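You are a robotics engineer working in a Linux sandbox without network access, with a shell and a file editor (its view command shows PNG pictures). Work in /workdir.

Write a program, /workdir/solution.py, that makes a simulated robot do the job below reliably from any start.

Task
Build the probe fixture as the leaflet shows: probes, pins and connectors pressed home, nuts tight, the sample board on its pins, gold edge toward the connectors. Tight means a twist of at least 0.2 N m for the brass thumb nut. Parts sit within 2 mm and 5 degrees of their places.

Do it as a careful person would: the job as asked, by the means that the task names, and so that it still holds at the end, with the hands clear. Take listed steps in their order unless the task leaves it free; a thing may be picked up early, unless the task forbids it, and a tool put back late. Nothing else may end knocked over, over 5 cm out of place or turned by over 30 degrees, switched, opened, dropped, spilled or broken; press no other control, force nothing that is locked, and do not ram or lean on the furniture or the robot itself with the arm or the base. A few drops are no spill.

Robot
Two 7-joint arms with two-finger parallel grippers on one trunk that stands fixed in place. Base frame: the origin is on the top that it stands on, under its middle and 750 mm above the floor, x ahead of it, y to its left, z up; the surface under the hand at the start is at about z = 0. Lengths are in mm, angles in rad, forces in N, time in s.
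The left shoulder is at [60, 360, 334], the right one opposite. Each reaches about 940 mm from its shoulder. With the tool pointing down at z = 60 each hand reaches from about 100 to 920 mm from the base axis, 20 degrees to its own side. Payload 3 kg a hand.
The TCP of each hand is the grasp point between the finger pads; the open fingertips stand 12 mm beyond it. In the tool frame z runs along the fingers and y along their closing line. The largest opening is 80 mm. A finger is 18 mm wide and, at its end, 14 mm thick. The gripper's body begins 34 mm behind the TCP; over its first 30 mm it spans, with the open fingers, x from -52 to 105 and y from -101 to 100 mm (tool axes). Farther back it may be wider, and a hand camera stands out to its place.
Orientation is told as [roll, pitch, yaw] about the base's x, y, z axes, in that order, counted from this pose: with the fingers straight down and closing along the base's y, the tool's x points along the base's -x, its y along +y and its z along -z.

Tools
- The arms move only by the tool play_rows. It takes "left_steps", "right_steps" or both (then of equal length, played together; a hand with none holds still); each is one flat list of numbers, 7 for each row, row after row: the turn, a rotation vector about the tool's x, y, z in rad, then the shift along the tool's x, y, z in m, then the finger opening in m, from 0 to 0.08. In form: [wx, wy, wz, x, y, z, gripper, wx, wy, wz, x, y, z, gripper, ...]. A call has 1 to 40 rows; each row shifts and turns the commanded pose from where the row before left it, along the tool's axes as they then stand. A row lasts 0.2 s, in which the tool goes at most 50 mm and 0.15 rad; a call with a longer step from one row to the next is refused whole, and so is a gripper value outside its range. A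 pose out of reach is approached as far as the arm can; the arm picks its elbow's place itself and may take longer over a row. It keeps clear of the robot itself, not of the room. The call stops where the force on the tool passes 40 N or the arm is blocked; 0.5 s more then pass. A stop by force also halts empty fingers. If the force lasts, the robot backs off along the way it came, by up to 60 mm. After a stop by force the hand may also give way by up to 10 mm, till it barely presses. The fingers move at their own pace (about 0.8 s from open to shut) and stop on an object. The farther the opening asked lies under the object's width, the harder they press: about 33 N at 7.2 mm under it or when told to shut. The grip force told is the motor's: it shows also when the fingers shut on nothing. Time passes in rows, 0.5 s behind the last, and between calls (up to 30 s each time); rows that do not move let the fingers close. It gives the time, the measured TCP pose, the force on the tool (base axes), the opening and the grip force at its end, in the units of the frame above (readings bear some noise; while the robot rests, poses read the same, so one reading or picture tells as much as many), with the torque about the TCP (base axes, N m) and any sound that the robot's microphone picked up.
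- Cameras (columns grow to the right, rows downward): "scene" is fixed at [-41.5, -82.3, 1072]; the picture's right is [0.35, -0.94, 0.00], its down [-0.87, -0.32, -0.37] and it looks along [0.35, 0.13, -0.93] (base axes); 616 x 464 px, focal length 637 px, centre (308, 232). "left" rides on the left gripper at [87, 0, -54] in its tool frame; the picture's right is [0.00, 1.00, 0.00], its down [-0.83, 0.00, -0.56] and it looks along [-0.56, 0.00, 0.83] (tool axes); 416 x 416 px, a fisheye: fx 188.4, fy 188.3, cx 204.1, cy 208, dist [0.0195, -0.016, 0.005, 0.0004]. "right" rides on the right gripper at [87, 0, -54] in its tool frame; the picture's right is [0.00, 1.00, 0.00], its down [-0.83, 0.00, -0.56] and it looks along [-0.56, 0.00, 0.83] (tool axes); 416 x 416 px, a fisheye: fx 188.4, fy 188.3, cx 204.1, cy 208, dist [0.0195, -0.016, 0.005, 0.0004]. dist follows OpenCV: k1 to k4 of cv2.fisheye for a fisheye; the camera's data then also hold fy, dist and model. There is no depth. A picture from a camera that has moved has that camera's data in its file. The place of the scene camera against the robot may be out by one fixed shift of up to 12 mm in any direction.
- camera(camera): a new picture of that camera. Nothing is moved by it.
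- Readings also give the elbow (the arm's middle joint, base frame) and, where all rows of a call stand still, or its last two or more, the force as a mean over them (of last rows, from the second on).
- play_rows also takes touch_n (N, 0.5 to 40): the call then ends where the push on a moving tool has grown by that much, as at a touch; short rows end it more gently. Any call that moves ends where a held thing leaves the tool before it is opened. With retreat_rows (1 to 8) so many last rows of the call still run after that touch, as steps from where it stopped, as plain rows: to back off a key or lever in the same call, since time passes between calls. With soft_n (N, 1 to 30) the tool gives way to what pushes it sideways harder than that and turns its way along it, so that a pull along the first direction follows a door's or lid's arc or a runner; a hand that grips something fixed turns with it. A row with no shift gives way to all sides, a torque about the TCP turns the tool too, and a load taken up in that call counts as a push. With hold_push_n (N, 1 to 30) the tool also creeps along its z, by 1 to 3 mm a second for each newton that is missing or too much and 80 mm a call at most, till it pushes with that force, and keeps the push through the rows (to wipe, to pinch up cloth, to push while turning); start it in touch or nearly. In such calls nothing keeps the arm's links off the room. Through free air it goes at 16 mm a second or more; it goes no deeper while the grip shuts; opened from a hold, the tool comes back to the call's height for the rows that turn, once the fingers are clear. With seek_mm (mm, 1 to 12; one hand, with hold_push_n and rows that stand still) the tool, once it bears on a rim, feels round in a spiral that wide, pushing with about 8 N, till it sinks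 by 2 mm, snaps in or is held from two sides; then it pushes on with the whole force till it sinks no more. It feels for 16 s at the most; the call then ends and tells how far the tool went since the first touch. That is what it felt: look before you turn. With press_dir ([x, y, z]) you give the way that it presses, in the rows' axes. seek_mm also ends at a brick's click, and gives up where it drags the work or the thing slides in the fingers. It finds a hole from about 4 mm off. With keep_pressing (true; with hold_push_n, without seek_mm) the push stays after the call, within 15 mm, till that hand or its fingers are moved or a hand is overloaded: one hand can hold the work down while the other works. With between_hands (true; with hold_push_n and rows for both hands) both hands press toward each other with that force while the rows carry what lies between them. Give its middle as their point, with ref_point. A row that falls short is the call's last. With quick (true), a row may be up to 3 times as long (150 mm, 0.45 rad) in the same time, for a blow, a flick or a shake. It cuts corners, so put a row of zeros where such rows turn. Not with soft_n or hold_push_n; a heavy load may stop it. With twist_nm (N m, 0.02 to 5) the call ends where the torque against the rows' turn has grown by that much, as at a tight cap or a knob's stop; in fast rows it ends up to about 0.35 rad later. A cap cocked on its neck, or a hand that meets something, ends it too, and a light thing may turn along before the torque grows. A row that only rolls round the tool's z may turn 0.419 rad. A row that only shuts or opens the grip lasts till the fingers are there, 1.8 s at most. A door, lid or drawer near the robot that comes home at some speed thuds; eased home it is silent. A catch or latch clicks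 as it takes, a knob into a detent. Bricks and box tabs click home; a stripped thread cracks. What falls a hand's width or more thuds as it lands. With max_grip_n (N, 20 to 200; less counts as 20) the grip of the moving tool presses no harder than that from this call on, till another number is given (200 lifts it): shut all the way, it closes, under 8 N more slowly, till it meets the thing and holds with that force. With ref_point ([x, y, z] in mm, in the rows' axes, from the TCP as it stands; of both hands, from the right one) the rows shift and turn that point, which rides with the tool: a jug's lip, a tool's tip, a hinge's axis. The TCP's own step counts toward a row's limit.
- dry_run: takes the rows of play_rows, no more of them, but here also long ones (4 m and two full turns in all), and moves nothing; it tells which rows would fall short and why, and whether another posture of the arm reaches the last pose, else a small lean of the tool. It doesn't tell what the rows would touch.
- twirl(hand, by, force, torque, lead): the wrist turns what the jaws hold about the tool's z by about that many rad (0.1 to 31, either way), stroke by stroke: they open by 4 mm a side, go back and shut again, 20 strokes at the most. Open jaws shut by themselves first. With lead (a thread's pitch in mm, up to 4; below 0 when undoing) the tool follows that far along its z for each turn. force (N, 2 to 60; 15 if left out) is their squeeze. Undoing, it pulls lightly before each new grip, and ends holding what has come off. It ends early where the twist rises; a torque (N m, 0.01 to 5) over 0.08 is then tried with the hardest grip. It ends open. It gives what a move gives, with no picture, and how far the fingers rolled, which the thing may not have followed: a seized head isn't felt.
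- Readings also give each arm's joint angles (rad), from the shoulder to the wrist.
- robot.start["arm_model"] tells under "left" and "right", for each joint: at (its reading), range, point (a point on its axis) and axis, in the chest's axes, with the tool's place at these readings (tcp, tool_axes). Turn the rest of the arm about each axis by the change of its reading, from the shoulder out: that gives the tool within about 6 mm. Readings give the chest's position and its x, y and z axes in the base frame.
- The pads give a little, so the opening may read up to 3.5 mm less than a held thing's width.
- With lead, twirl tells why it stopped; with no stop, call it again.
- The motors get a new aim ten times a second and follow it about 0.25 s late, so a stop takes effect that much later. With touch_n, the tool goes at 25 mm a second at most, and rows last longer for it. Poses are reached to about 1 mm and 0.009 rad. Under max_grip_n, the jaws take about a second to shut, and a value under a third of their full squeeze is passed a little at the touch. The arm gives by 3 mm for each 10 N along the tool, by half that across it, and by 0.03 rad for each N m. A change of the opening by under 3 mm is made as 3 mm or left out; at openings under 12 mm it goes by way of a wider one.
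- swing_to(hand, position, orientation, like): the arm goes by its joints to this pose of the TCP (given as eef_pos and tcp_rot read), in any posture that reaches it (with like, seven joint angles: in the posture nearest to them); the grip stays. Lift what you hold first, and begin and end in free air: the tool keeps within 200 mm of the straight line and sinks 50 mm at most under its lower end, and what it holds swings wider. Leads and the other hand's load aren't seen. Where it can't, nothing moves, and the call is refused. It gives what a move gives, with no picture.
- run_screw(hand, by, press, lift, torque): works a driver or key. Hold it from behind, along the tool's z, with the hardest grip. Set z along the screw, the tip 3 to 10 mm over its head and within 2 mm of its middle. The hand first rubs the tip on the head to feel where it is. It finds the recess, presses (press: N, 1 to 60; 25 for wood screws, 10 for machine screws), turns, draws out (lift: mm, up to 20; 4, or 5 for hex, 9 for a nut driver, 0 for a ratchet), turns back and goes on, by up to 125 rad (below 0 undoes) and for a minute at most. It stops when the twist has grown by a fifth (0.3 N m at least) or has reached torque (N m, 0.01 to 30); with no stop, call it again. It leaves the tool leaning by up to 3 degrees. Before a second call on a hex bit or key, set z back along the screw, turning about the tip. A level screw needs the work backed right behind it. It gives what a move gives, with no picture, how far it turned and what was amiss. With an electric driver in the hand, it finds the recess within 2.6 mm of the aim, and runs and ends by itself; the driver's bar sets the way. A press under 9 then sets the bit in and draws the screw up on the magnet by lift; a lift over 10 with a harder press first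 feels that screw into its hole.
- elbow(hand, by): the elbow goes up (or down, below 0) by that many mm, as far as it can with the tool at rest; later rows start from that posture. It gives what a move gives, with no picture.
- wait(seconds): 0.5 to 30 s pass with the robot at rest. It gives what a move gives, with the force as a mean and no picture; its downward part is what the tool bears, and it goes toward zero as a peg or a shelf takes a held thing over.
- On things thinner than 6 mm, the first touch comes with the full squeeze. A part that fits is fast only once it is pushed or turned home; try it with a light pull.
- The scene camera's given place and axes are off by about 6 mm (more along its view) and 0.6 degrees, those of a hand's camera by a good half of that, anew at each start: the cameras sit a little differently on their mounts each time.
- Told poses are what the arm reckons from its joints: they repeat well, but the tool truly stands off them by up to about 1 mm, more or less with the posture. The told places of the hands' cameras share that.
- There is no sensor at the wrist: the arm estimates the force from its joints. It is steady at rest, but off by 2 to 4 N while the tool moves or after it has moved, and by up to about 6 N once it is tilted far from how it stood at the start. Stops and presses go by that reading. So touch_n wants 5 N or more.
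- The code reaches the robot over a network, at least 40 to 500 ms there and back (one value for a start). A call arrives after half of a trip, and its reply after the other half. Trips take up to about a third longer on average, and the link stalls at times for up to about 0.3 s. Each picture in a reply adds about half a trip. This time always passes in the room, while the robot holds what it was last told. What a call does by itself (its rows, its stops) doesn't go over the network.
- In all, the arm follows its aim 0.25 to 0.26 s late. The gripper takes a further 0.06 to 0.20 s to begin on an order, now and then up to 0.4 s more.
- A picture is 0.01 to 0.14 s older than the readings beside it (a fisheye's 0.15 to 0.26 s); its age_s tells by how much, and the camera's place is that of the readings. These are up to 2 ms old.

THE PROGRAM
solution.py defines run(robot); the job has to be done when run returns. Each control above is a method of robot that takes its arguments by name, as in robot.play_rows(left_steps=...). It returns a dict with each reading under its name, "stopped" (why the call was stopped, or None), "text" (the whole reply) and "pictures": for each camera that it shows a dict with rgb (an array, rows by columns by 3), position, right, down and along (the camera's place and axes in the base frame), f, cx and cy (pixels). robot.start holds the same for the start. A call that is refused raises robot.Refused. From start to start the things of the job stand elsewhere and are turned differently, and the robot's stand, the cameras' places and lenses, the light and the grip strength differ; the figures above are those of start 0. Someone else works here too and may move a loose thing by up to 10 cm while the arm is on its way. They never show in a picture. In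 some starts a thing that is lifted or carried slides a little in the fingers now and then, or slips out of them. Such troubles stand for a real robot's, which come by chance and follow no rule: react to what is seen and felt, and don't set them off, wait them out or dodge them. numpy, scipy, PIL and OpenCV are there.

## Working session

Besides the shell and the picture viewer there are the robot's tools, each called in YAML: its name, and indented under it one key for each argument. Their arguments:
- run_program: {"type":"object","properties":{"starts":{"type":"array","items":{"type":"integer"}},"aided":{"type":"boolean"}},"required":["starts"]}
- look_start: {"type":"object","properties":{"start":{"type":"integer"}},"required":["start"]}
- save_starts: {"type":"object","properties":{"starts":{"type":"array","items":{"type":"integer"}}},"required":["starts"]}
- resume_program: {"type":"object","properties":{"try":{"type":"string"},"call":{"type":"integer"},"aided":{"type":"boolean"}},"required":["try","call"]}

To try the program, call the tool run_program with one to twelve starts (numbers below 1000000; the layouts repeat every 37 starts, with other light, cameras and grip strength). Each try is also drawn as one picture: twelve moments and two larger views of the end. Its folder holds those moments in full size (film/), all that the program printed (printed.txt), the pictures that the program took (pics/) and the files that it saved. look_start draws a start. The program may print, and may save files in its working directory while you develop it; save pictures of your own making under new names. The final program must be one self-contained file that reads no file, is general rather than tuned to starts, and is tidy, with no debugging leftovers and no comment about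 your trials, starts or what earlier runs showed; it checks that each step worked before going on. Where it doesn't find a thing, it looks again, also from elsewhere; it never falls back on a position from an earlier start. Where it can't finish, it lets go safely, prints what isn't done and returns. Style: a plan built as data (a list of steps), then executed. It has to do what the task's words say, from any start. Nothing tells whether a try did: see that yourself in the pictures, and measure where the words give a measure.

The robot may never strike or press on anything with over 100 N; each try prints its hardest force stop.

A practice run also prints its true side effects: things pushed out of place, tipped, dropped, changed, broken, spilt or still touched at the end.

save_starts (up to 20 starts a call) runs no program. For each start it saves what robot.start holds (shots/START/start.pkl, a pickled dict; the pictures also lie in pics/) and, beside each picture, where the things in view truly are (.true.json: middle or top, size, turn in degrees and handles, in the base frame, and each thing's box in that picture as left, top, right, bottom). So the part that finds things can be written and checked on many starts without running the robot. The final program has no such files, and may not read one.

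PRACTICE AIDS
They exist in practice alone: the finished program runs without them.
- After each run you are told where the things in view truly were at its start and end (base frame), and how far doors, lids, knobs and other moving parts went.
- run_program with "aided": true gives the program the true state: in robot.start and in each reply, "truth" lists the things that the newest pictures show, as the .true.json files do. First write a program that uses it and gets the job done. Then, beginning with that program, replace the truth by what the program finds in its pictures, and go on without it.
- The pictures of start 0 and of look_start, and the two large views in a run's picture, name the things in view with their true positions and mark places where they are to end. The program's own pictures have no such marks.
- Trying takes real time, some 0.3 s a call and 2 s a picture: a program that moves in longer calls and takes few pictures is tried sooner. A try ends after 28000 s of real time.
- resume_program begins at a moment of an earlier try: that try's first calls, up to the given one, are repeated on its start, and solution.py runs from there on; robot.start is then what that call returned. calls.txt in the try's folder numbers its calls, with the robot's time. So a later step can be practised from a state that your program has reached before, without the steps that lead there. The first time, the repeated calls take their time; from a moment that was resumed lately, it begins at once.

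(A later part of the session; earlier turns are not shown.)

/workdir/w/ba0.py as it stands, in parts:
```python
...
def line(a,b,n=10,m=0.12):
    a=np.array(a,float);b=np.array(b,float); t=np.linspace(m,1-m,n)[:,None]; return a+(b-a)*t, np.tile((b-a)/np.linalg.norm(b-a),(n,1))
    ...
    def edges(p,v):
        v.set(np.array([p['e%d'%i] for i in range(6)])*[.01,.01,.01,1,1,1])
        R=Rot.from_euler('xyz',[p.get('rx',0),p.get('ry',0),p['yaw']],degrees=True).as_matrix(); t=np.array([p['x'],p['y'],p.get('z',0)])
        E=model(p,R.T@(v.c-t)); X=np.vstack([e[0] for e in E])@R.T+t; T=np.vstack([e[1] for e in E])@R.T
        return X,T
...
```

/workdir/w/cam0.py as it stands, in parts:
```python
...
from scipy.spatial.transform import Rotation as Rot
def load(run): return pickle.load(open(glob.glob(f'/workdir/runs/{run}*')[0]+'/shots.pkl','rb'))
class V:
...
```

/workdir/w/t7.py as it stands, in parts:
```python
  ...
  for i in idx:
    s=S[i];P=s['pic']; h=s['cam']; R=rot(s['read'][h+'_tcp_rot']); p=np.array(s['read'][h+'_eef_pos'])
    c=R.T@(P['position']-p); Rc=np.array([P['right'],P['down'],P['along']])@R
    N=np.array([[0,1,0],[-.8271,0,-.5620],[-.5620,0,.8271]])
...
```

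View /workdir/w/m.png

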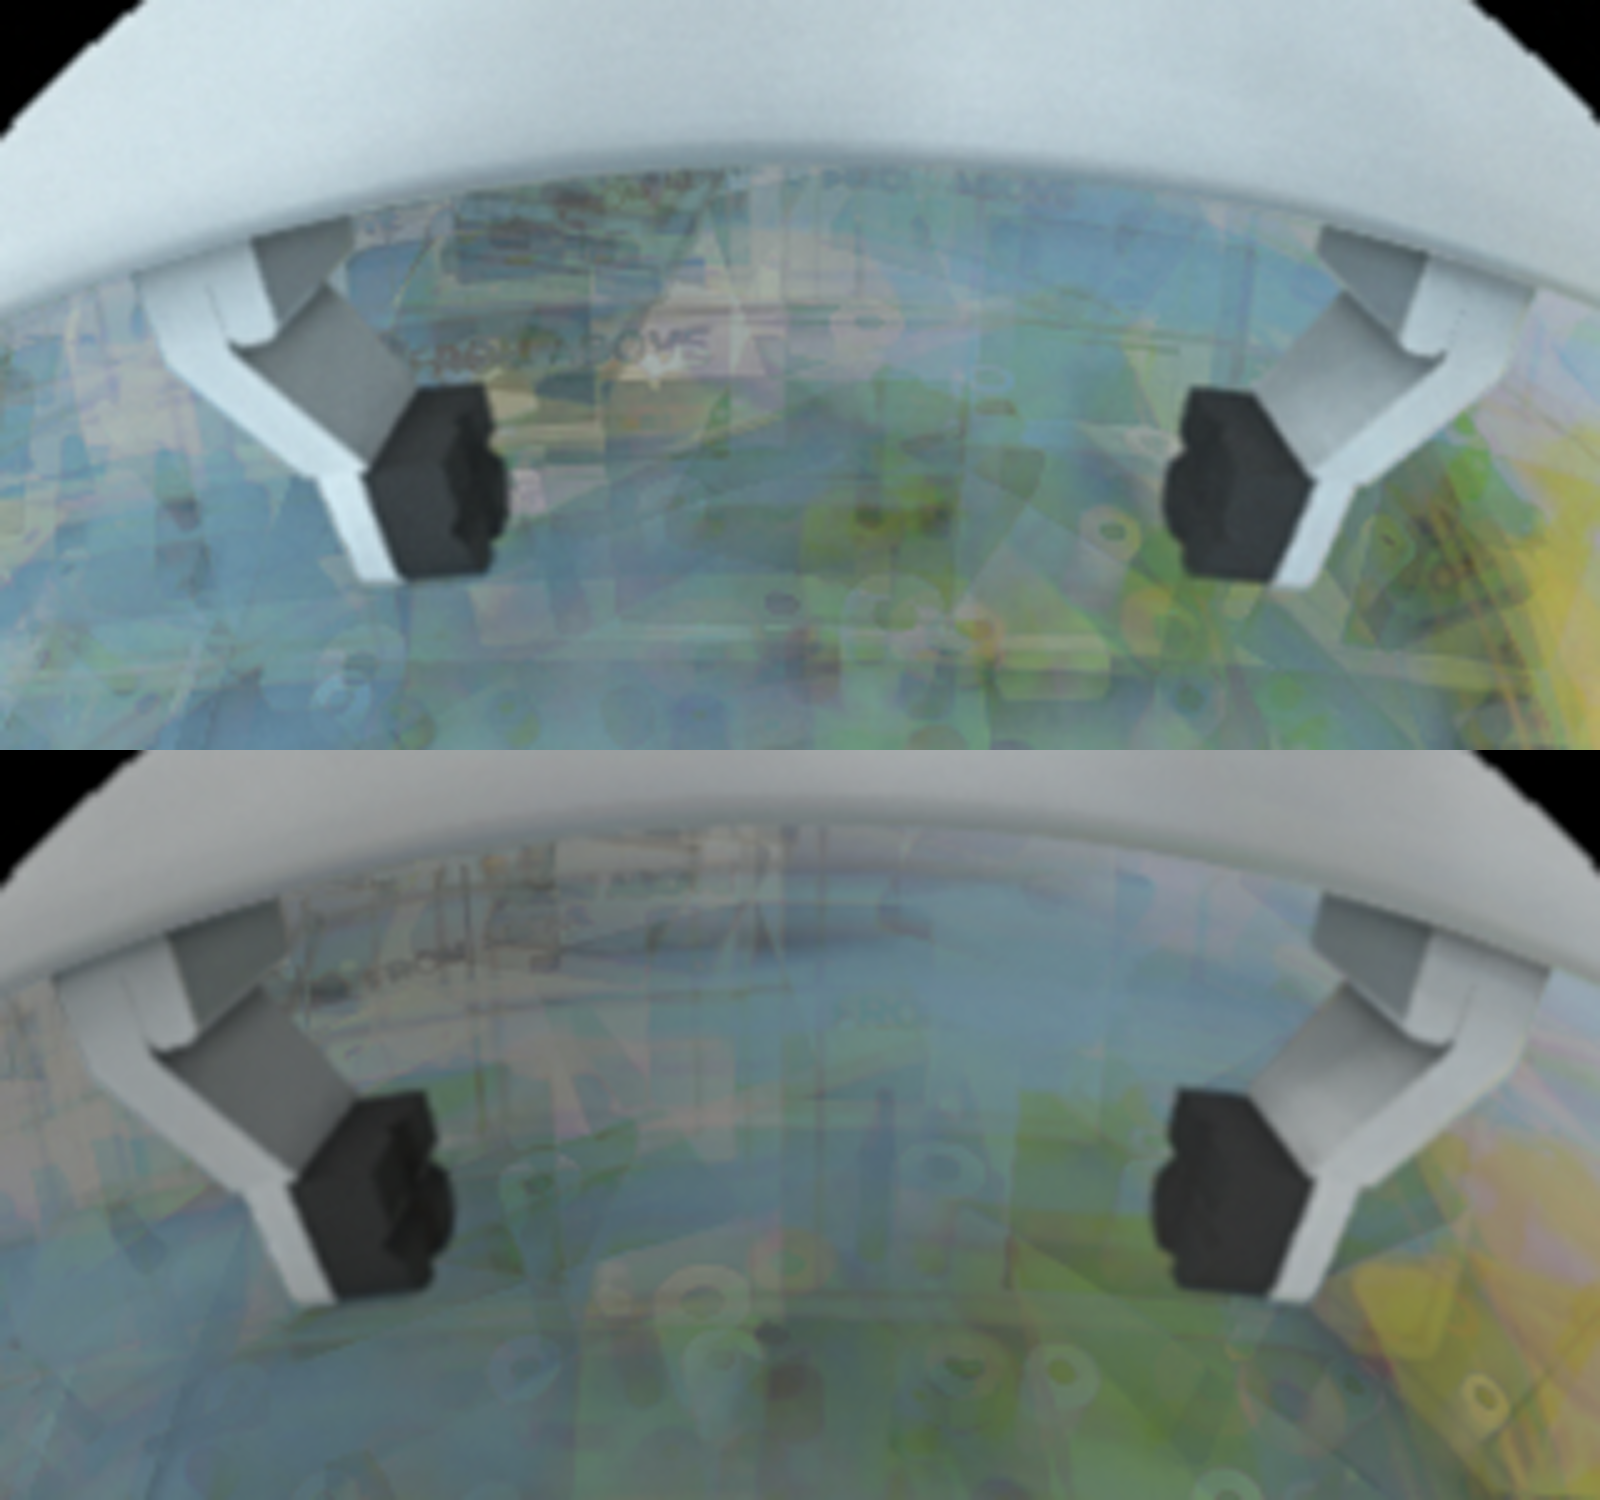

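```bash
mkdir -p /workdir/w/src && cd /workdir/w && cat > src/10_head.py <<'E'
"""Builds the probe fixture with two arms and their hand cameras.

Lengths are in mm and angles in rad. Things are modelled as a few rods and blocks, whose
edges and colours are matched to the pictures. PLAN, at the end, lists the steps of the job.
"""
from collections import namedtuple
from dataclasses import dataclass, field
from itertools import product

import cv2
import numpy as np
from scipy.spatial.transform import Rotation

# ---------------------------------------------------------------- geometry

X, Y, Z = np.eye(3)


def turn(vector):
    return Rotation.from_rotvec(vector).as_matrix()


def turn_of(matrix):
    return Rotation.from_matrix(matrix).as_rotvec()


def length(vector):
    return np.linalg.norm(vector, axis=-1)


def unit(vector):
    return vector / (length(vector)[..., None] + 1e-9)


def wrap(angle, period=2 * np.pi):
    return (angle + period / 2) % period - period / 2


def spread(low, high, step):
    """The middles of equal pieces of low..high, none longer than step."""
    count = max(1, int(np.ceil((high - low) / step)))
    return low + (np.arange(count) + 0.5) * (high - low) / count


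class Pose:
    """A rigid placement: axes R (as columns) and origin p."""

    def __init__(self, R=np.eye(3), p=(0, 0, 0)):
        self.R, self.p = np.array(R, float), np.array(p, float)

    def __call__(self, points):
        return np.asarray(points) @ self.R.T + self.p

    def __matmul__(self, other):
        return Pose(self.R @ other.R, self(other.p))

    def __add__(self, shift):
        return Pose(self.R, self.p + shift)

    def inverse(self):
        return Pose(self.R.T, -self.R.T @ self.p)

    def turned(self, vector, pivot):
        R = turn(vector)
        return Pose(R @ self.R, R @ (self.p - pivot) + pivot)

    @property
    def yaw(self):
        return np.arctan2(self.R[1, 0], self.R[0, 0])


def tool_axes(yaw, pitch=0.0, roll=0.0):
    return Rotation.from_euler("xyz", [roll, pitch, yaw]).as_matrix() @ np.diag([-1.0, 1, -1])


E
cat > src/20_shape.py <<'E'
# ---------------------------------------------------------------- shapes

Solid = namedtuple("Solid", "middle half round colour")


def rod(radius, low, high, colour=None, x=0, y=0):
    return Solid((x, y, (low + high) / 2), (radius, radius, (high - low) / 2), True, colour)


def block(long, wide, low, high, colour=None, x=0, y=0):
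    return Solid((x, y, (low + high) / 2), (long / 2, wide / 2, (high - low) / 2), False, colour)


def hole(radius, level, x=0, y=0):
    return rod(radius, level, level, None, x, y)


def edges_of(solid, step):
    """Rows of: place (3), direction (3), the two faces' normals (3, 3), radius, angle from the eye."""
    middle, half, none = np.array(solid.middle, float), np.array(solid.half, float), np.zeros(3)
    if solid.round:
        for side, angle in product((-1, 1) if half[2] else (1,), spread(0, 2 * np.pi, min(1.0, step / half[0]))):
            yield [*(middle + side * half[2] * Z), *none, *(side * Z), *none, half[0], angle]
        for side, level in product((-1, 1) if half[2] else (), spread(-half[2], half[2], step)):
            yield [*(middle + level * Z), *Z, *Z, *-Z, half[0], side * np.pi / 2]
        return
    for (i, j, k), a, b in product(((0, 1, 2), (1, 2, 0), (2, 0, 1)), (-1, 1), (-1, 1)):
        along, first, second = np.eye(3)[i], a * np.eye(3)[j], b * np.eye(3)[k]
        for t in spread(-half[i], half[i], step * max(1, half[i] / 30)) if half[i] > 2 else ():
            yield [*(middle + t * along + (first + second) * half), *along, *first, *second, 0, 0]


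def points_in(solid, step, reach=1.0):
    """A grid of points through the solid, out to the given share of its size."""
    lines = [np.linspace(-h, h, int(np.ceil(2 * h / step)) + 1) for h in np.array(solid.half) * reach]
    grid = np.array(list(product(*lines)))
    if solid.round:
        grid[:, :2] *= np.minimum(1, solid.half[0] * reach / (length(grid[:, :2]) + 1e-9))[:, None]
    return grid + solid.middle


class Shape:
    """Rods along z and blocks, in a thing's own frame. The first solid is its main body."""

    def __init__(self, *solids, step=3.0):
        self.solids = solids
        self.bulk = [s for s in solids if s.half[2] > 0]
        self.middles = np.array([s.middle for s in self.bulk], float)
        self.halves = np.array([s.half for s in self.bulk], float)
        self.round = np.array([s.round for s in self.bulk])
        self.middle = self.middles[0]
        self.radius = (length(self.middles - self.middle) + length(self.halves)).max()
        self.edges = np.array([row for s in solids for row in edges_of(s, step)], np.float32)
        self.cloud = np.vstack([points_in(s, 6) for s in self.bulk])
        spots = [(p, s.colour) for s in self.bulk if s.colour
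                 for p in points_in(s, max(6, max(s.half) / 3), 0.7 if max(s.half) > 10 else 0.55)]
        self.spots = np.array([p for p, _ in spots], np.float32).reshape(-1, 3)
        self.tints = np.array([colour for _, colour in spots])

    def outline(self, eye, stride=1):
        """Edge points, their directions and which face the eye, for eyes (n, 3) in the own frame."""
        place, direction, first, second = (self.edges[::stride, i:i + 3] for i in (0, 3, 6, 9))
        radius, angle = self.edges[::stride, 12:13], self.edges[::stride, 13]
        sight = eye[:, None] - place
        bearing = np.arctan2(sight[..., 1], sight[..., 0]) + angle
        cos, sin = np.cos(bearing), np.sin(bearing)
        outward, onward = np.stack([cos, sin, 0 * cos], -1), np.stack([-sin, cos, 0 * cos], -1)
        rim = ~direction.any(1)
        facing = ((sight * first).sum(-1) > 0) | ((sight * second).sum(-1) > 0) | (rim & (np.cos(angle) > 0))
        return place + radius * outward, direction + rim[:, None] * onward, facing

    def entries(self, eye, points, grow=0.0):
        """For each point and solid: at what share of the way from the eye the solid is entered."""
        start, way = eye - self.middles, (points - eye)[:, None] + 1e-7
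        half = self.halves + grow
        ends = np.stack([(-half - start) / way, (half - start) / way])
        enter, leave = ends.min(0).max(-1), ends.max(0).min(-1)
        a, b = (way[..., :2] ** 2).sum(-1), (way * start)[..., :2].sum(-1)
        square = b * b - a * ((start[:, :2] ** 2).sum(-1) - half[:, 0] ** 2)
        root = np.sqrt(np.abs(square)) * np.sign(square)
        enter = np.where(self.round, np.maximum(enter, (-b - root) / a), enter)
        leave = np.where(self.round, np.minimum(leave, (-b + root) / a), leave)
        return np.where((enter < leave) & (enter > 0), enter, np.inf)

    def gap(self, points):
        """The distance of each point from the shape; below zero inside it."""
        offset = np.abs(np.asarray(points)[:, None] - self.middles)
        over = offset - self.halves
        over[:, self.round, 0] = length(offset[:, self.round, :2]) - self.halves[self.round, 0]
        over[:, self.round, 1] = -np.inf
        return (length(np.maximum(over, 0)) + np.minimum(over.max(-1), 0)).min(1)


E
cat > src/40_view.py <<'E'
# ---------------------------------------------------------------- pictures

def pick_up(image, pixels):
    """The image's values at fractional pixel places; zero outside it."""
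    flat = np.float32(pixels).reshape(-1, 2)
    padded = np.vstack([flat, np.zeros((-len(flat) % 1024, 2), np.float32)]).reshape(-1, 1024, 2)
    values = cv2.remap(image, padded, None, cv2.INTER_LINEAR)
    return values.reshape(-1, *image.shape[2:])[:len(flat)].reshape(*pixels.shape[:-1], *image.shape[2:])


def blur(image, width):
    return cv2.GaussianBlur(image, (0, 0), width) if width else image


def eye_of(picture):
    axes = np.array([picture["right"], picture["down"], picture["along"]]).T
    return Pose(Rotation.from_matrix(axes).as_matrix(), picture["position"])


class View:
    """One picture of a hand's fisheye camera, with the place that it was taken from."""

    def __init__(self, picture, eye):
        self.eye, self.rgb = eye, np.float32(picture["rgb"])
        self.focal = np.float32([picture["f"], picture["fy"]])
        self.centre = np.float32([picture["cx"], picture["cy"]]) + PIXEL_OFFSET
        self.dist = [float(k) for k in picture["dist"]]
        height, width = self.rgb.shape[:2]
        self.pixels = np.float32(np.dstack(np.meshgrid(np.arange(width), np.arange(height))))
        self.clear = np.float32(length(self.pixels - self.centre) < 0.47 * width)
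        self.maps = {}

    def project(self, points):
        q = (np.float32(points) - np.float32(self.eye.p)) @ np.float32(self.eye.R)
        across = np.hypot(q[..., 0], q[..., 1]) + 1e-6
        angle = np.arctan2(across, q[..., 2])
        square, (k1, k2, k3, k4) = angle * angle, self.dist
        bent = angle * (1 + square * (k1 + square * (k2 + square * (k3 + square * k4))))
        return q[..., :2] * (bent / across)[..., None] * self.focal + self.centre

    def rays(self, pixels):
        flat = (pixels - self.centre) / self.focal
        angle = bent = length(flat)[..., None]
        for _ in range(3):
            angle = bent / (1 + sum(k * angle ** (2 * i + 2) for i, k in enumerate(self.dist)))
        return np.concatenate([unit(flat) * np.sin(angle), np.cos(angle)], -1) @ self.eye.R.T

    def cover(self, shape, pose, grow=1.5):
        """Leaves out the part of the picture that this shape hides."""
        coarse = self.pixels[1::3, 1::3]
        inward = pose.inverse()
        far = inward(self.eye.p + 1000 * self.rays(coarse.reshape(-1, 2)))
        free = np.isinf(shape.entries(inward(self.eye.p), far, grow)).all(1).reshape(coarse.shape[:2])
        self.clear *= cv2.resize(np.float32(free), self.clear.shape[::-1]) > 0.7

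    def sees(self, points):
        return pick_up(self.clear, self.project(points)) > 0.99

    def lines(self, width):
        """The direction of the local edge, as a doubled angle; of length one on a clear edge."""
        if "lines" not in self.maps:
            log = np.log(self.rgb + 10)
            gx, gy = (cv2.Scharr(log, -1, *d, scale=1 / 32) for d in ((1, 0), (0, 1)))
            xx, yy, xy = (gx * gx).mean(-1), (gy * gy).mean(-1), (gx * gy).mean(-1)
            self.maps["lines"] = np.dstack([xx - yy, 2 * xy]) / (xx + yy + FAINT_EDGE ** 2)[..., None]
        if ("lines", width) not in self.maps:
            self.maps["lines", width] = blur(self.maps["lines"], width)
        return self.maps["lines", width]

    def colour(self, name, width=0):
        """How well each pixel has the named colour, from zero to one."""
        if (name, width) not in self.maps:
            self.maps[name, width] = blur(self.colour(name), width) if width else colour_map(self, name)
        return self.maps[name, width]


Thing = namedtuple("Thing", "shape pose")


def unhidden(view, points, things):
    """Which points the view shows, with these things in the way."""
    seen = view.sees(points)
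    for shape, pose in (t[:2] for t in things):
        inward = pose.inverse()
        seen[seen] = (shape.entries(inward(view.eye.p), inward(points[seen]), -0.4) >= 1).all(1)
    return seen


def trace(view, shape, pose, others=()):
    """The visible edge points of a placed shape, their pixels and the edges' normals there."""
    points, directions, facing = shape.outline(pose.inverse()(view.eye.p)[None])
    points, directions = pose(points[facing]), directions[facing] @ pose.R.T
    pixels = view.project(points)
    along = view.project(points + directions) - pixels
    scale = view.focal[0] / length(points - view.eye.p)
    keep = unhidden(view, points, [Thing(shape, pose), *others]) & (length(along) > 0.25 * scale)
    return points[keep], pixels[keep], unit(along[keep])[:, ::-1] * [-1, 1]


def edge_offsets(view, pixels, normals, window):
    """How far along each normal the picture's edge lies, and how clear it is there."""
    places = np.arange(-int(5 * window) - 2, int(5 * window) + 3) / 2
    profile = pick_up(view.rgb, pixels[:, None] + places[:, None] * normals[:, None])
    change = profile[:, 2:] - profile[:, :-2]
    slope = length(change)
    clearness = np.tanh(slope / (length(profile[:, 1:-1]) + 20) / (2 * FAINT_EDGE))
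    left, middle, right = slope[:, :-2], slope[:, 1:-1], slope[:, 2:]
    merit = ((middle >= left) & (middle > right)) * (clearness * slope ** 0.3)[:, 1:-1]
    best = np.argmax(merit * np.exp(-0.5 * (places[2:-2] / window) ** 2), 1)
    at = np.arange(len(best)), best
    nudge = 0.25 * (right - left)[at] / (2 * middle - left - right + 1e-6)[at]
    offsets = places[2:-2][best] + np.clip(nudge, -0.5, 0.5)
    lines = pick_up(view.lines(0), pixels + offsets[:, None] * normals)
    return offsets, np.clip(agreement(lines, normals), 0, 1) * (merit[at] > 0)


def agreement(lines, normals):
    nx, ny = normals[..., 0], normals[..., 1]
    return lines[..., 0] * (nx * nx - ny * ny) + lines[..., 1] * 2 * nx * ny


def fit(shape, pose, views, doubt, others=(), axes=np.eye(3), pivot=None, windows=(2.5, 1.8, 1.2, 0.9, 0.9)):
    """Moves a pose till the shape's edges lie on those of the views.

    doubt tells how far it may be off: three turns about the pivot and three shifts, in the given axes.
    """
    pivot = pose(shape.middle) if pivot is None else pivot
    doubt, moved = np.array(doubt, float), np.zeros(6)
    for window in windows:
        normal, target = np.eye(6), -moved
        for view in views:
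            points, pixels, normals = trace(view, shape, pose, others)
            if len(points) < 4:
                continue
            offsets, clearness = edge_offsets(view, pixels, normals, window)
            pull = ((view.project(points[:, None] + np.eye(3) / 2) - pixels[:, None]) * normals[:, None]).sum(-1) * 2
            slopes = np.hstack([np.cross(points - pivot, pull) @ axes, pull @ axes]) * doubt
            weights = clearness / (1 + (offsets / (0.6 * window)) ** 2) / window ** 2
            normal = normal + slopes.T @ (slopes * weights[:, None])
            target = target + slopes.T @ (offsets * weights)
        step = np.linalg.solve(normal, target)
        moved += step
        vector, shift = (step * doubt).reshape(2, 3) @ axes.T
        pose, pivot = pose.turned(vector, pivot) + shift, pivot + shift
    return pose


E
cat > build.py <<'E'
"""build.py [final]: src/*.py -> /workdir/w/sol.py (library) ; and /workdir/solution.py with 'dev' or 'final'"""
import glob,sys
text=''.join(open(f).read() for f in sorted(glob.glob('/workdir/w/src/*.py'))).rstrip()+'\n'
open('/workdir/w/sol.py','w').write(text)
if len(sys.argv)>1:
    if sys.argv[1]=='dev': text+='\n\n'+open('/workdir/w/hook.py').read()
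    if len(sys.argv)>2: text+='\n\n'+open(sys.argv[2]).read()
    open('/workdir/solution.py','w').write(text)
E
cat > src/30_models.py <<'E'
# ---------------------------------------------------------------- the things

PIXEL_OFFSET = 0.0
FAINT_EDGE = 0.025
BASE_TOP, SOCKET_TOP, STUD_TOP = 35, 46, 79
SOCKETS = {"red": [(0 - 28, 3), (28, 3), (28, 37)], "blue": [(0, 3), (-28, 37), (0, 37)]}
BUSHINGS = [(-56, 20), (56, 20)]
STUDS = [(-86, -18), (86, 58), (86, -18), (-86, 58)]
def make_base(L=227,W=168,top=35,st=46,sr=5,sh=2,br=7,bh=3.7,ur=3.9,ut=79,hw=10,h1=40,h2=30,hy=-66,hx=45,ht=46,y1=3,y2=37,sx=28):
  return Shape(
    block(L, W, 8, top, "cyan"),
    *[s for colour, places in SOCKETS.items() for x, y in places
      for s in (rod(sr, top, st, colour, x*sx/28, y1 if y==3 else y2), hole(sh, st, x*sx/28, y1 if y==3 else y2))],
    *[s for x, y in BUSHINGS for s in (rod(br, top, st, None, x, y), hole(bh, st, x, y))],
    *[rod(ur, top, ut, None, x, y) for x, y in STUDS],
    block(h1, hw, top, ht, "black", -hx, hy), block(h2, hw, top, ht, "black", hx, hy), step=4)
BASE=make_base()
E
python3 build.py
cat > dv.py <<'E'
import sys,glob,pickle; sys.path.insert(0,'/workdir/w')
from sol import *
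import sol
def shots(run): return pickle.load(open(glob.glob(f'/workdir/runs/{run}')[0]+'/shots.pkl','rb'))
def toolpose(read,h):
    r=read[h+'_tcp_rot']; return Pose(tool_axes(r[2],r[1],r[0]),read[h+'_eef_pos'])
RUNS=[f'013_start{i}' for i in (1,2,3,6,8,9,12,17,20,24,26,28)]
def overlay(view,items,centre=None,size=60,scale=6,others=(),label=''):
    """upright crop with the traced edges"""
    if centre is None: c=np.array([208,208.]); size=208
    else: c=np.round(view.project(np.array(centre,float)))
    M=np.array([[-scale,0,(c[0]+size)*scale],[0,-scale,(c[1]+size)*scale]],float)
    im=cv2.warpAffine(np.uint8(view.rgb[:,:,::-1]),M,(int(2*size*scale),int(2*size*scale)),flags=cv2.INTER_CUBIC)
    for k,(sh,po) in enumerate(items):
        _,px,n=trace(view,sh,po,others)
        for p,nn in zip(px,n):
            t=np.array([-nn[1],nn[0]])*2.0/scale
            a=M@[*(p-t),1]; b=M@[*(p+t),1]
            cv2.line(im,tuple(int(v*8) for v in a),tuple(int(v*8) for v in b),(255,0,255),1,cv2.LINE_AA,3)
    cv2.putText(im,label,(3,14),0,0.5,(0,255,255),1)
    return im
def montage(ims,cols,out='/workdir/w/m.png'):
    h=max(i.shape[0] for i in ims); w=max(i.shape[1] for i in ims)
    M=np.zeros(((len(ims)+cols-1)//cols*h,cols*w,3),np.uint8)
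    for k,i in enumerate(ims):
        r,c=divmod(k,cols); M[r*h:r*h+i.shape[0],c*w:c*w+i.shape[1]]=i
    cv2.imwrite(out,M)
E
python3 - <<'E'
import sys; sys.path.insert(0,'/workdir/w')
from dv import *
for run in RUNS[:5]:
    S=shots(run)
    for h in ('right','left'):
        M=[(toolpose(s['read'],h).inverse()@eye_of(s['pic'])) for s in S if s['cam']==h]
        print(run,h,np.round(np.mean([m.p for m in M],0),2),np.round(np.std([m.p for m in M],0),2),np.round(M[0].R.T,4).tolist())
    print({k:v for k,v in S[0]['pic'].items() if k!='rgb'})
E
```

```text
013_start1 right [ 8.732e+01  1.000e-02 -5.320e+01] [0.28 0.41 0.14] [[-0.0021, 1.0, 0.0001], [-0.8266, -0.0017, -0.5628], [-0.5628, -0.0012, 0.8266]]
013_start1 left [ 86.49  -0.11 -53.16] [0.17 0.2  0.18] [[-0.0009, 1.0, -0.0007], [-0.8276, -0.0012, -0.5613], [-0.5613, 0.0, 0.8276]]
{'position': array([ 240.2, -400.3,  229.6]), 'right': array([9.0e-04, 1.0e+00, 3.4e-03]), 'down': array([ 0.9223, -0.0021,  0.3864]), 'along': array([ 0.3864,  0.0029, -0.9223]), 'f': 188.4, 'cx': 204.1, 'cy': 208.0, 'fy': 188.3, 'dist': array([ 0.0195, -0.016 ,  0.005 ,  0.0004]), 'model': 'fisheye', 'age_s': 0.203}
013_start2 right [ 85.99  -0.95 -53.38] [0.47 0.3  0.09] [[-0.0017, 1.0, 0.0007], [-0.8268, -0.001, -0.5625], [-0.5625, -0.0015, 0.8268]]
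013_start2 left [ 86.27   0.32 -53.08] [0.16 0.18 0.12] [[-0.0015, 1.0, -0.0005], [-0.8276, -0.0016, -0.5613], [-0.5613, -0.0004, 0.8276]]
{'position': array([ 241. , -401.7,  229.7]), 'right': array([0.0023, 1.    , 0.003 ]), 'down': array([ 0.9209, -0.0032,  0.3898]), 'along': array([ 0.3898,  0.0018, -0.9209]), 'f': 188.4, 'cx': 204.1, 'cy': 208.0, 'fy': 188.3, 'dist': array([ 0.0195, -0.016 ,  0.005 ,  0.0004]), 'model': 'fisheye', 'age_s': 0.188}
013_start3 right [ 87.36  -0.18 -53.26] [0.31 0.34 0.24] [[0.0004, 1.0, -0.0005], [-0.8265, 0.0, -0.563], [-0.563, 0.0006, 0.8265]]
013_start3 left [ 86.33  -0.37 -53.08] [0.11 0.11 0.12] [[0.0026, 1.0, -0.0013], [-0.827, 0.0014, -0.5623], [-0.5622, 0.0025, 0.827]]
{'position': array([ 240.1, -400.1,  230.1]), 'right': array([-8.0e-04,  1.0e+00, -2.4e-03]), 'down': array([0.9222, 0.0018, 0.3866]), 'along': array([ 0.3866, -0.0019, -0.9222]), 'f': 188.4, 'cx': 204.1, 'cy': 208.0, 'fy': 188.3, 'dist': array([ 0.0195, -0.016 ,  0.005 ,  0.0004]), 'model': 'fisheye', 'age_s': 0.212}
013_start6 right [ 86.16  -0.85 -53.52] [0.47 0.25 0.13] [[-0.0002, 1.0, -0.0009], [-0.8265, -0.0007, -0.5629], [-0.5629, 0.0006, 0.8265]]
013_start6 left [ 86.33   0.24 -53.21] [0.22 0.27 0.1 ] [[-0.0007, 1.0, -0.0002], [-0.8265, -0.0006, -0.5629], [-0.5629, -0.0002, 0.8265]]
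{'position': array([ 241.1, -400.9,  229.5]), 'right': array([-8.0e-04,  1.0e+00,  4.8e-03]), 'down': array([ 0.9227, -0.0011,  0.3856]), 'along': array([ 0.3856,  0.0047, -0.9226]), 'f': 188.4, 'cx': 204.1, 'cy': 208.0, 'fy': 188.3, 'dist': array([ 0.0195, -0.016 ,  0.005 ,  0.0004]), 'model': 'fisheye', 'age_s': 0.204}
013_start8 right [ 86.27   0.77 -53.46] [0.32 0.3  0.13] [[-0.0001, 1.0, -0.0005], [-0.8267, -0.0004, -0.5626], [-0.5626, 0.0003, 0.8267]]
013_start8 left [ 86.79   0.18 -53.  ] [0.18 0.24 0.16] [[-0.0013, 1.0, 0.0016], [-0.8277, -0.0001, -0.5612], [-0.5612, -0.0021, 0.8277]]
{'position': array([ 241.4, -398.9,  229.9]), 'right': array([-2.0e-04,  1.0e+00, -1.6e-03]), 'down': array([9.224e-01, 7.000e-04, 3.862e-01]), 'along': array([ 0.3862, -0.0013, -0.9224]), 'f': 188.4, 'cx': 204.1, 'cy': 208.0, 'fy': 188.3, 'dist': array([ 0.0195, -0.016 ,  0.005 ,  0.0004]), 'model': 'fisheye', 'age_s': 0.172}
```

```bash
cd /workdir/w && cat >> dv.py <<'E'

def hand_shape(o):
    f=[block(20,14,-8,12,None,0,s*(o/2+7)) for s in(-1,1)]+[block(20,18,-20,-8,None,0,s*(o/2+14)) for s in(-1,1)]+[block(20,26,-34,-20,None,0,s*(o/2+17)) for s in(-1,1)]
    return Shape(block(44,204,-110,-34),*f,step=50)
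NOM=Pose(Rotation.from_matrix(np.array([[0,1,0],[-.8271,0,-.562],[-.562,0,.8271]]).T).as_matrix(),[86.55,0,-53.35])
def mount(e): return NOM.turned(np.array(e[:3]),NOM.p)+np.array(e[3:6])
def pts_of(view,shape,pose):
    P,D,F=shape.outline(pose.inverse()(view.eye.p)[None]); return pose(P[0]),D[0]@pose.R.T,F[0]
def ba(build,x0,sig,windows=(5,4,3,2,1.5,1,1,1),verbose=False,eps=None):
    """build(x)-> list of (view,shape,pose,others); views' eye set by build (copy)"""
    x=np.array(x0,float); sig=np.array(sig,float)
    for w in windows:
        items=build(x); C=[]
        for v,sh,po,oth in items:
            P,D,F=pts_of(v,sh,po); px=v.project(P); al=v.project(P+D)-px
            k=F&unhidden(v,P,[Thing(sh,po),*oth])&(length(al)>.25*188/length(P-v.eye.p))
            n=unit(al[k])[:,::-1]*[-1,1]
            if k.sum()==0: C.append((k,px[k],n,np.zeros(0),np.zeros(0))); continue
            o,c=edge_offsets(v,px[k],n,w); C.append((k,px[k],n,o,c/(1+(o/(.6*w))**2)/w**2*4))
        J=[]
        for i in range(len(x)):
            d=np.zeros(len(x)); h=min(sig[i]*.3,.2); d[i]=h; col=[]
            if h==0: J.append(np.zeros(sum(len(c[3]) for c in C))); continue
            for (v,sh,po,_),(k,px,n,o,c) in zip(build(x+d),C):
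                P=pts_of(v,sh,po)[0]
                col.append(((v.project(P[k])-px)*n).sum(-1)/h*sig[i] if len(P)==len(k) else np.zeros(k.sum()))
            J.append(np.concatenate(col))
        J=np.array(J).T; o=np.concatenate([c[3] for c in C]); W=np.concatenate([c[4] for c in C])
        H=J.T@(J*W[:,None])+np.eye(len(x))
        x=x+sig*np.linalg.solve(H,J.T@(W*o)-(x-x0)/np.where(sig>0,sig,1))
        if verbose: print(w,len(o),np.sqrt((W*o*o).sum()/W.sum()).round(3),np.round(x,3))
    return x,np.sqrt((W*o*o).sum()/W.sum()),np.sqrt(np.diag(np.linalg.inv(H)))*sig
import copy
def views_of(S,idx,M=NOM):
    out=[]
    for i in idx:
        s=S[i]; T=toolpose(s['read'],s['cam']); v=View(s['pic'],T@(M[s['cam']] if isinstance(M,dict) else M)); v.T=T; v.cam=s['cam']
        v.cover(hand_shape(s['read'][s['cam']+'_opening']),T,grow=1.5 if isinstance(M,dict) else 6); out.append(v)
    return out
def re_eye(v,M,k=1):
    v.lines(0); u=copy.copy(v); u.eye=v.T@M; u.focal=v.focal*np.float32(k); return u
def flat(x,y,z,yaw): return Pose(turn(Z*yaw),[x,y,z])
E
cat > t8.py <<'E'
from dv import *
import time
np.set_printoptions(precision=3,suppress=True,linewidth=200)
out={}
for run in RUNS:
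    S=shots(run); t=[t for t in S[0]['truth'] if t['name']=='fixture base'][0]
    V=views_of(S,[i for i in range(1,10) if S[i]['cam']=='right' and length(np.array(S[i]['pic']['position'][:2])-t['centre'][:2])<230])
    def build(x): return [(re_eye(v,mount(x[:6]),1+x[9]),BASE,flat(x[6],x[7],0,x[8]),()) for v in V]
    x0=[0]*6+[*t['centre'][:2],np.radians(t['yaw']),0]
    x,rms,sd=ba(build,x0,[.008]*3+[3]*3+[2,2,.02,.01],windows=(7,6,5,4,3,2,1.5,1,1,1))
    print(run,len(V),'rot',x[:3]*1000,'shift',x[3:6],'base',x[6:8]-x0[6:8],np.degrees(x[8]-x0[8]).round(2),'f',x[9].round(4),'rms',rms.round(2))
    out[run]=x
print(sd)
print(np.mean([x[:6] for x in out.values()],0),np.std([x[:6] for x in out.values()],0))
pickle.dump(out,open('ba1.pkl','wb'))
montage([overlay(v,[(sh,po)],scale=2) for v,sh,po,_ in build(x)[:4]],2)
E
time python3 t8.py
```

```text
013_start1 4 rot [-2.727 -0.135  1.606] shift [-3.369 -0.527  5.819] base [0.052 0.025] -0.05 f 0.0009 rms 0.34
013_start2 4 rot [-2.55   3.754  4.838] shift [ 1.244 -2.551 -0.919] base [ 0.183 -0.267] -0.11 f -0.0003 rms 0.33
013_start3 5 rot [-3.698  3.526  1.033] shift [-4.256  2.53   3.766] base [ 0.408 -0.835] -0.53 f -0.0003 rms 0.34
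013_start6 6 rot [-1.899 -0.377 -1.516] shift [ 2.096 -0.776 -4.685] base [-0.261 -0.14 ] 0.16 f -0.0012 rms 0.32
013_start8 4 rot [ 3.075  5.093 -0.29 ] shift [-4.237  0.518 -1.749] base [-0.689  0.222] -0.02 f -0.0006 rms 0.31
013_start9 5 rot [-5.657 -0.382 -0.206] shift [ 0.32   3.457 -2.043] base [-0.067 -0.455] 0.01 f 0.0021 rms 0.34
013_start12 5 rot [2.172 1.047 7.133] shift [-1.815  1.171 -1.436] base [0.293 0.412] -0.39 f -0.0003 rms 0.32
013_start17 4 rot [-0.161  0.3   -1.018] shift [1.261 1.702 2.622] base [-0.042 -0.062] -0.42 f -0.002 rms 0.34
013_start20 4 rot [-1.436  5.355  5.833] shift [-3.512 -2.61   0.947] base [-0.412 -0.405] 0.05 f 0.0016 rms 0.32
013_start24 5 rot [-1.046 -1.803 -6.208] shift [-1.292  0.38   0.459] base [-0.016 -0.105] -0.48 f -0.0074 rms 0.34
013_start26 6 rot [ 2.488 -1.542 -3.213] shift [-5.289  0.976  0.301] base [0.029 0.476] 0.13 f -0.0009 rms 0.31
013_start28 5 rot [-5.026 -4.334  0.919] shift [-0.334 -1.6   -2.725] base [ 0.119 -0.208] 0.21 f -0.0018 rms 0.32
[0.    0.001 0.    0.104 0.105 0.19  0.033 0.034 0.    0.001]
[-0.001  0.001  0.001 -1.599  0.222  0.03 ] [0.003 0.003 0.004 2.411 1.829 2.823]
real	0m16.948s
user	0m11.120s
sys	0m0.451s
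```

View /workdir/w/m.png

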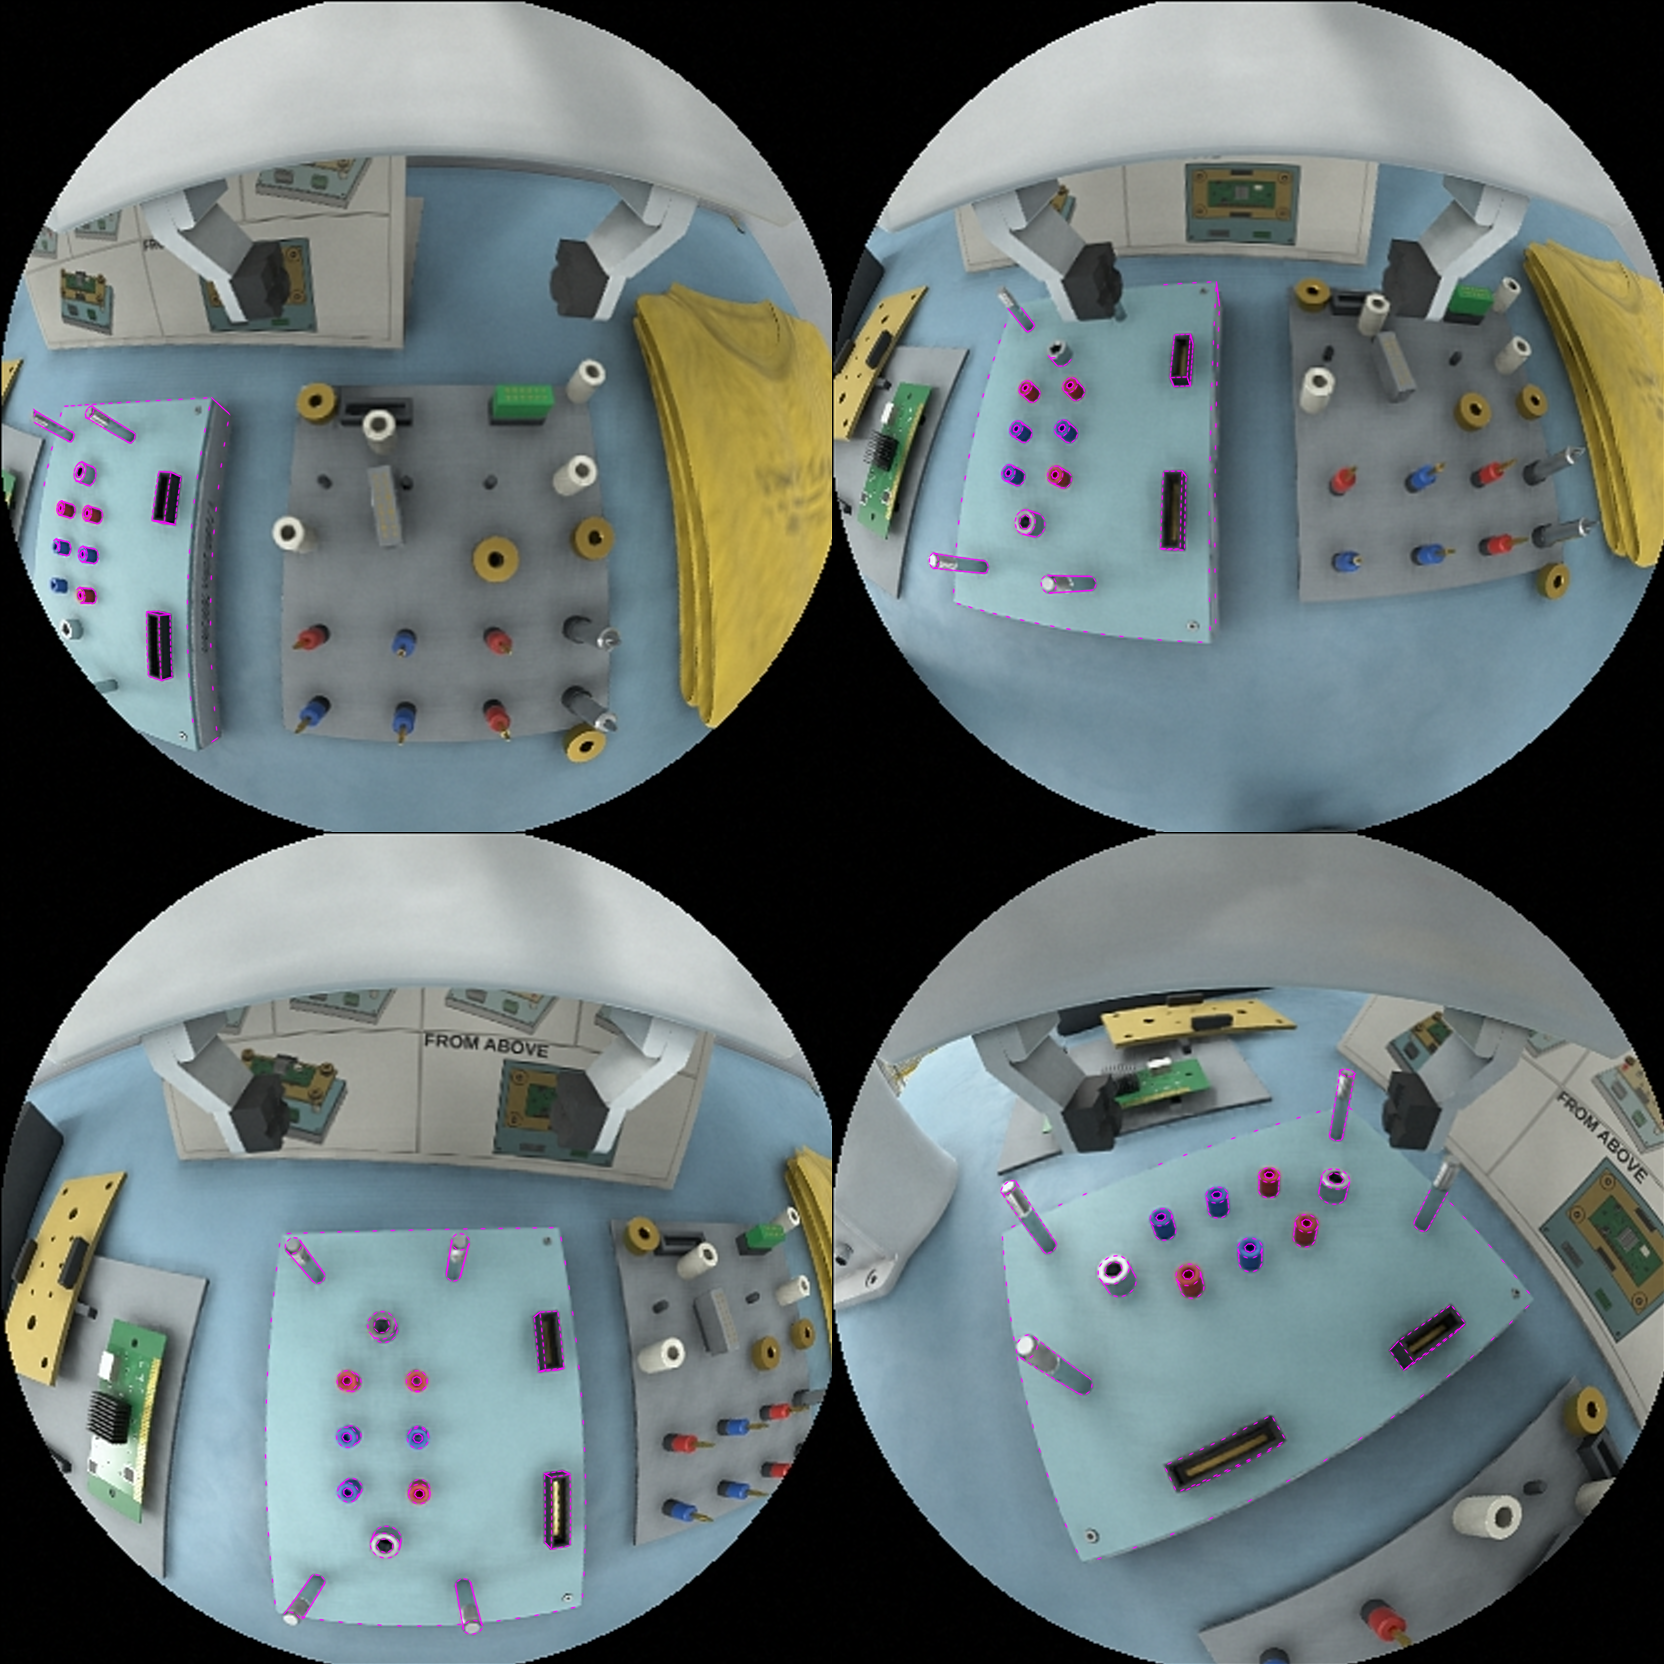

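```bash
cd /workdir/w && cat > t9.py <<'E'
from dv import *
np.set_printoptions(precision=2,suppress=True,linewidth=200)
B=pickle.load(open('ba1.pkl','rb'))
def pads(w,top,bot,th,inn,xo,o=80):
    return Shape(*[block(w,th,top,bot,'black',xo,s*(o/2+inn+th/2)) for s in(-1,1)],step=2)
V={}
for run in RUNS:
    S=shots(run); R=[s for s in S if s['cam']=='right'][:6]
    pic=dict(R[0]['pic']); pic['rgb']=np.median([s['pic']['rgb'] for s in R],0)
    V[run]=View(pic,mount(B[run][:6]))
def build(x): 
    sh=pads(*x); return [(v,sh,Pose(),()) for v in V.values()]
x,rms,sd=ba(build,[17.5,-5.7,10.8,8.5,0.5,0],[.3,1,1,1,1,.01],windows=(2,1.5,1,1,1),verbose=True)
sh=pads(*x); ims=[]; D=[]
for run,v in V.items():
    E=fit(sh,Pose(),[v],[0,0,0,3,3,3],windows=(2,1.5,1,1,1)); print(run,E.p); D.append(E.p)
    ims+=[overlay(v,[(sh,E)],[0,s*45,2],size=32,scale=6) for s in(1,-1)]
print(np.std(D,0))
montage(ims[:8],4)
E
python3 t9.py
```

```text
2 1656 0.796 [17.61 -6.02 10.42  8.84  0.2   0.  ]
1.5 1656 0.623 [17.62 -6.12 10.29  8.94  0.12  0.  ]
1 1656 0.498 [17.66 -6.16 10.32  8.96  0.1   0.  ]
1 1656 0.491 [17.67 -6.18 10.33  8.97  0.09  0.  ]
1 1656 0.488 [17.68 -6.19 10.34  8.97  0.08  0.  ]
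013_start1 [-0.19  0.07 -0.22]
013_start2 [-0.23  0.21 -0.07]
013_start3 [ 0.16  0.22 -0.3 ]
013_start6 [ 0.02  0.35 -0.03]
013_start8 [ 0.03 -0.06  0.21]
013_start9 [ 0.24  0.05 -0.32]
013_start12 [0.06 0.28 0.48]
013_start17 [-0.05  0.25  0.46]
013_start20 [ 0.14  0.01 -0.5 ]
013_start24 [-0.49  0.12  1.29]
013_start26 [0.12 0.49 0.21]
013_start28 [-0.14  0.06  0.13]
[0.2  0.15 0.46]
```

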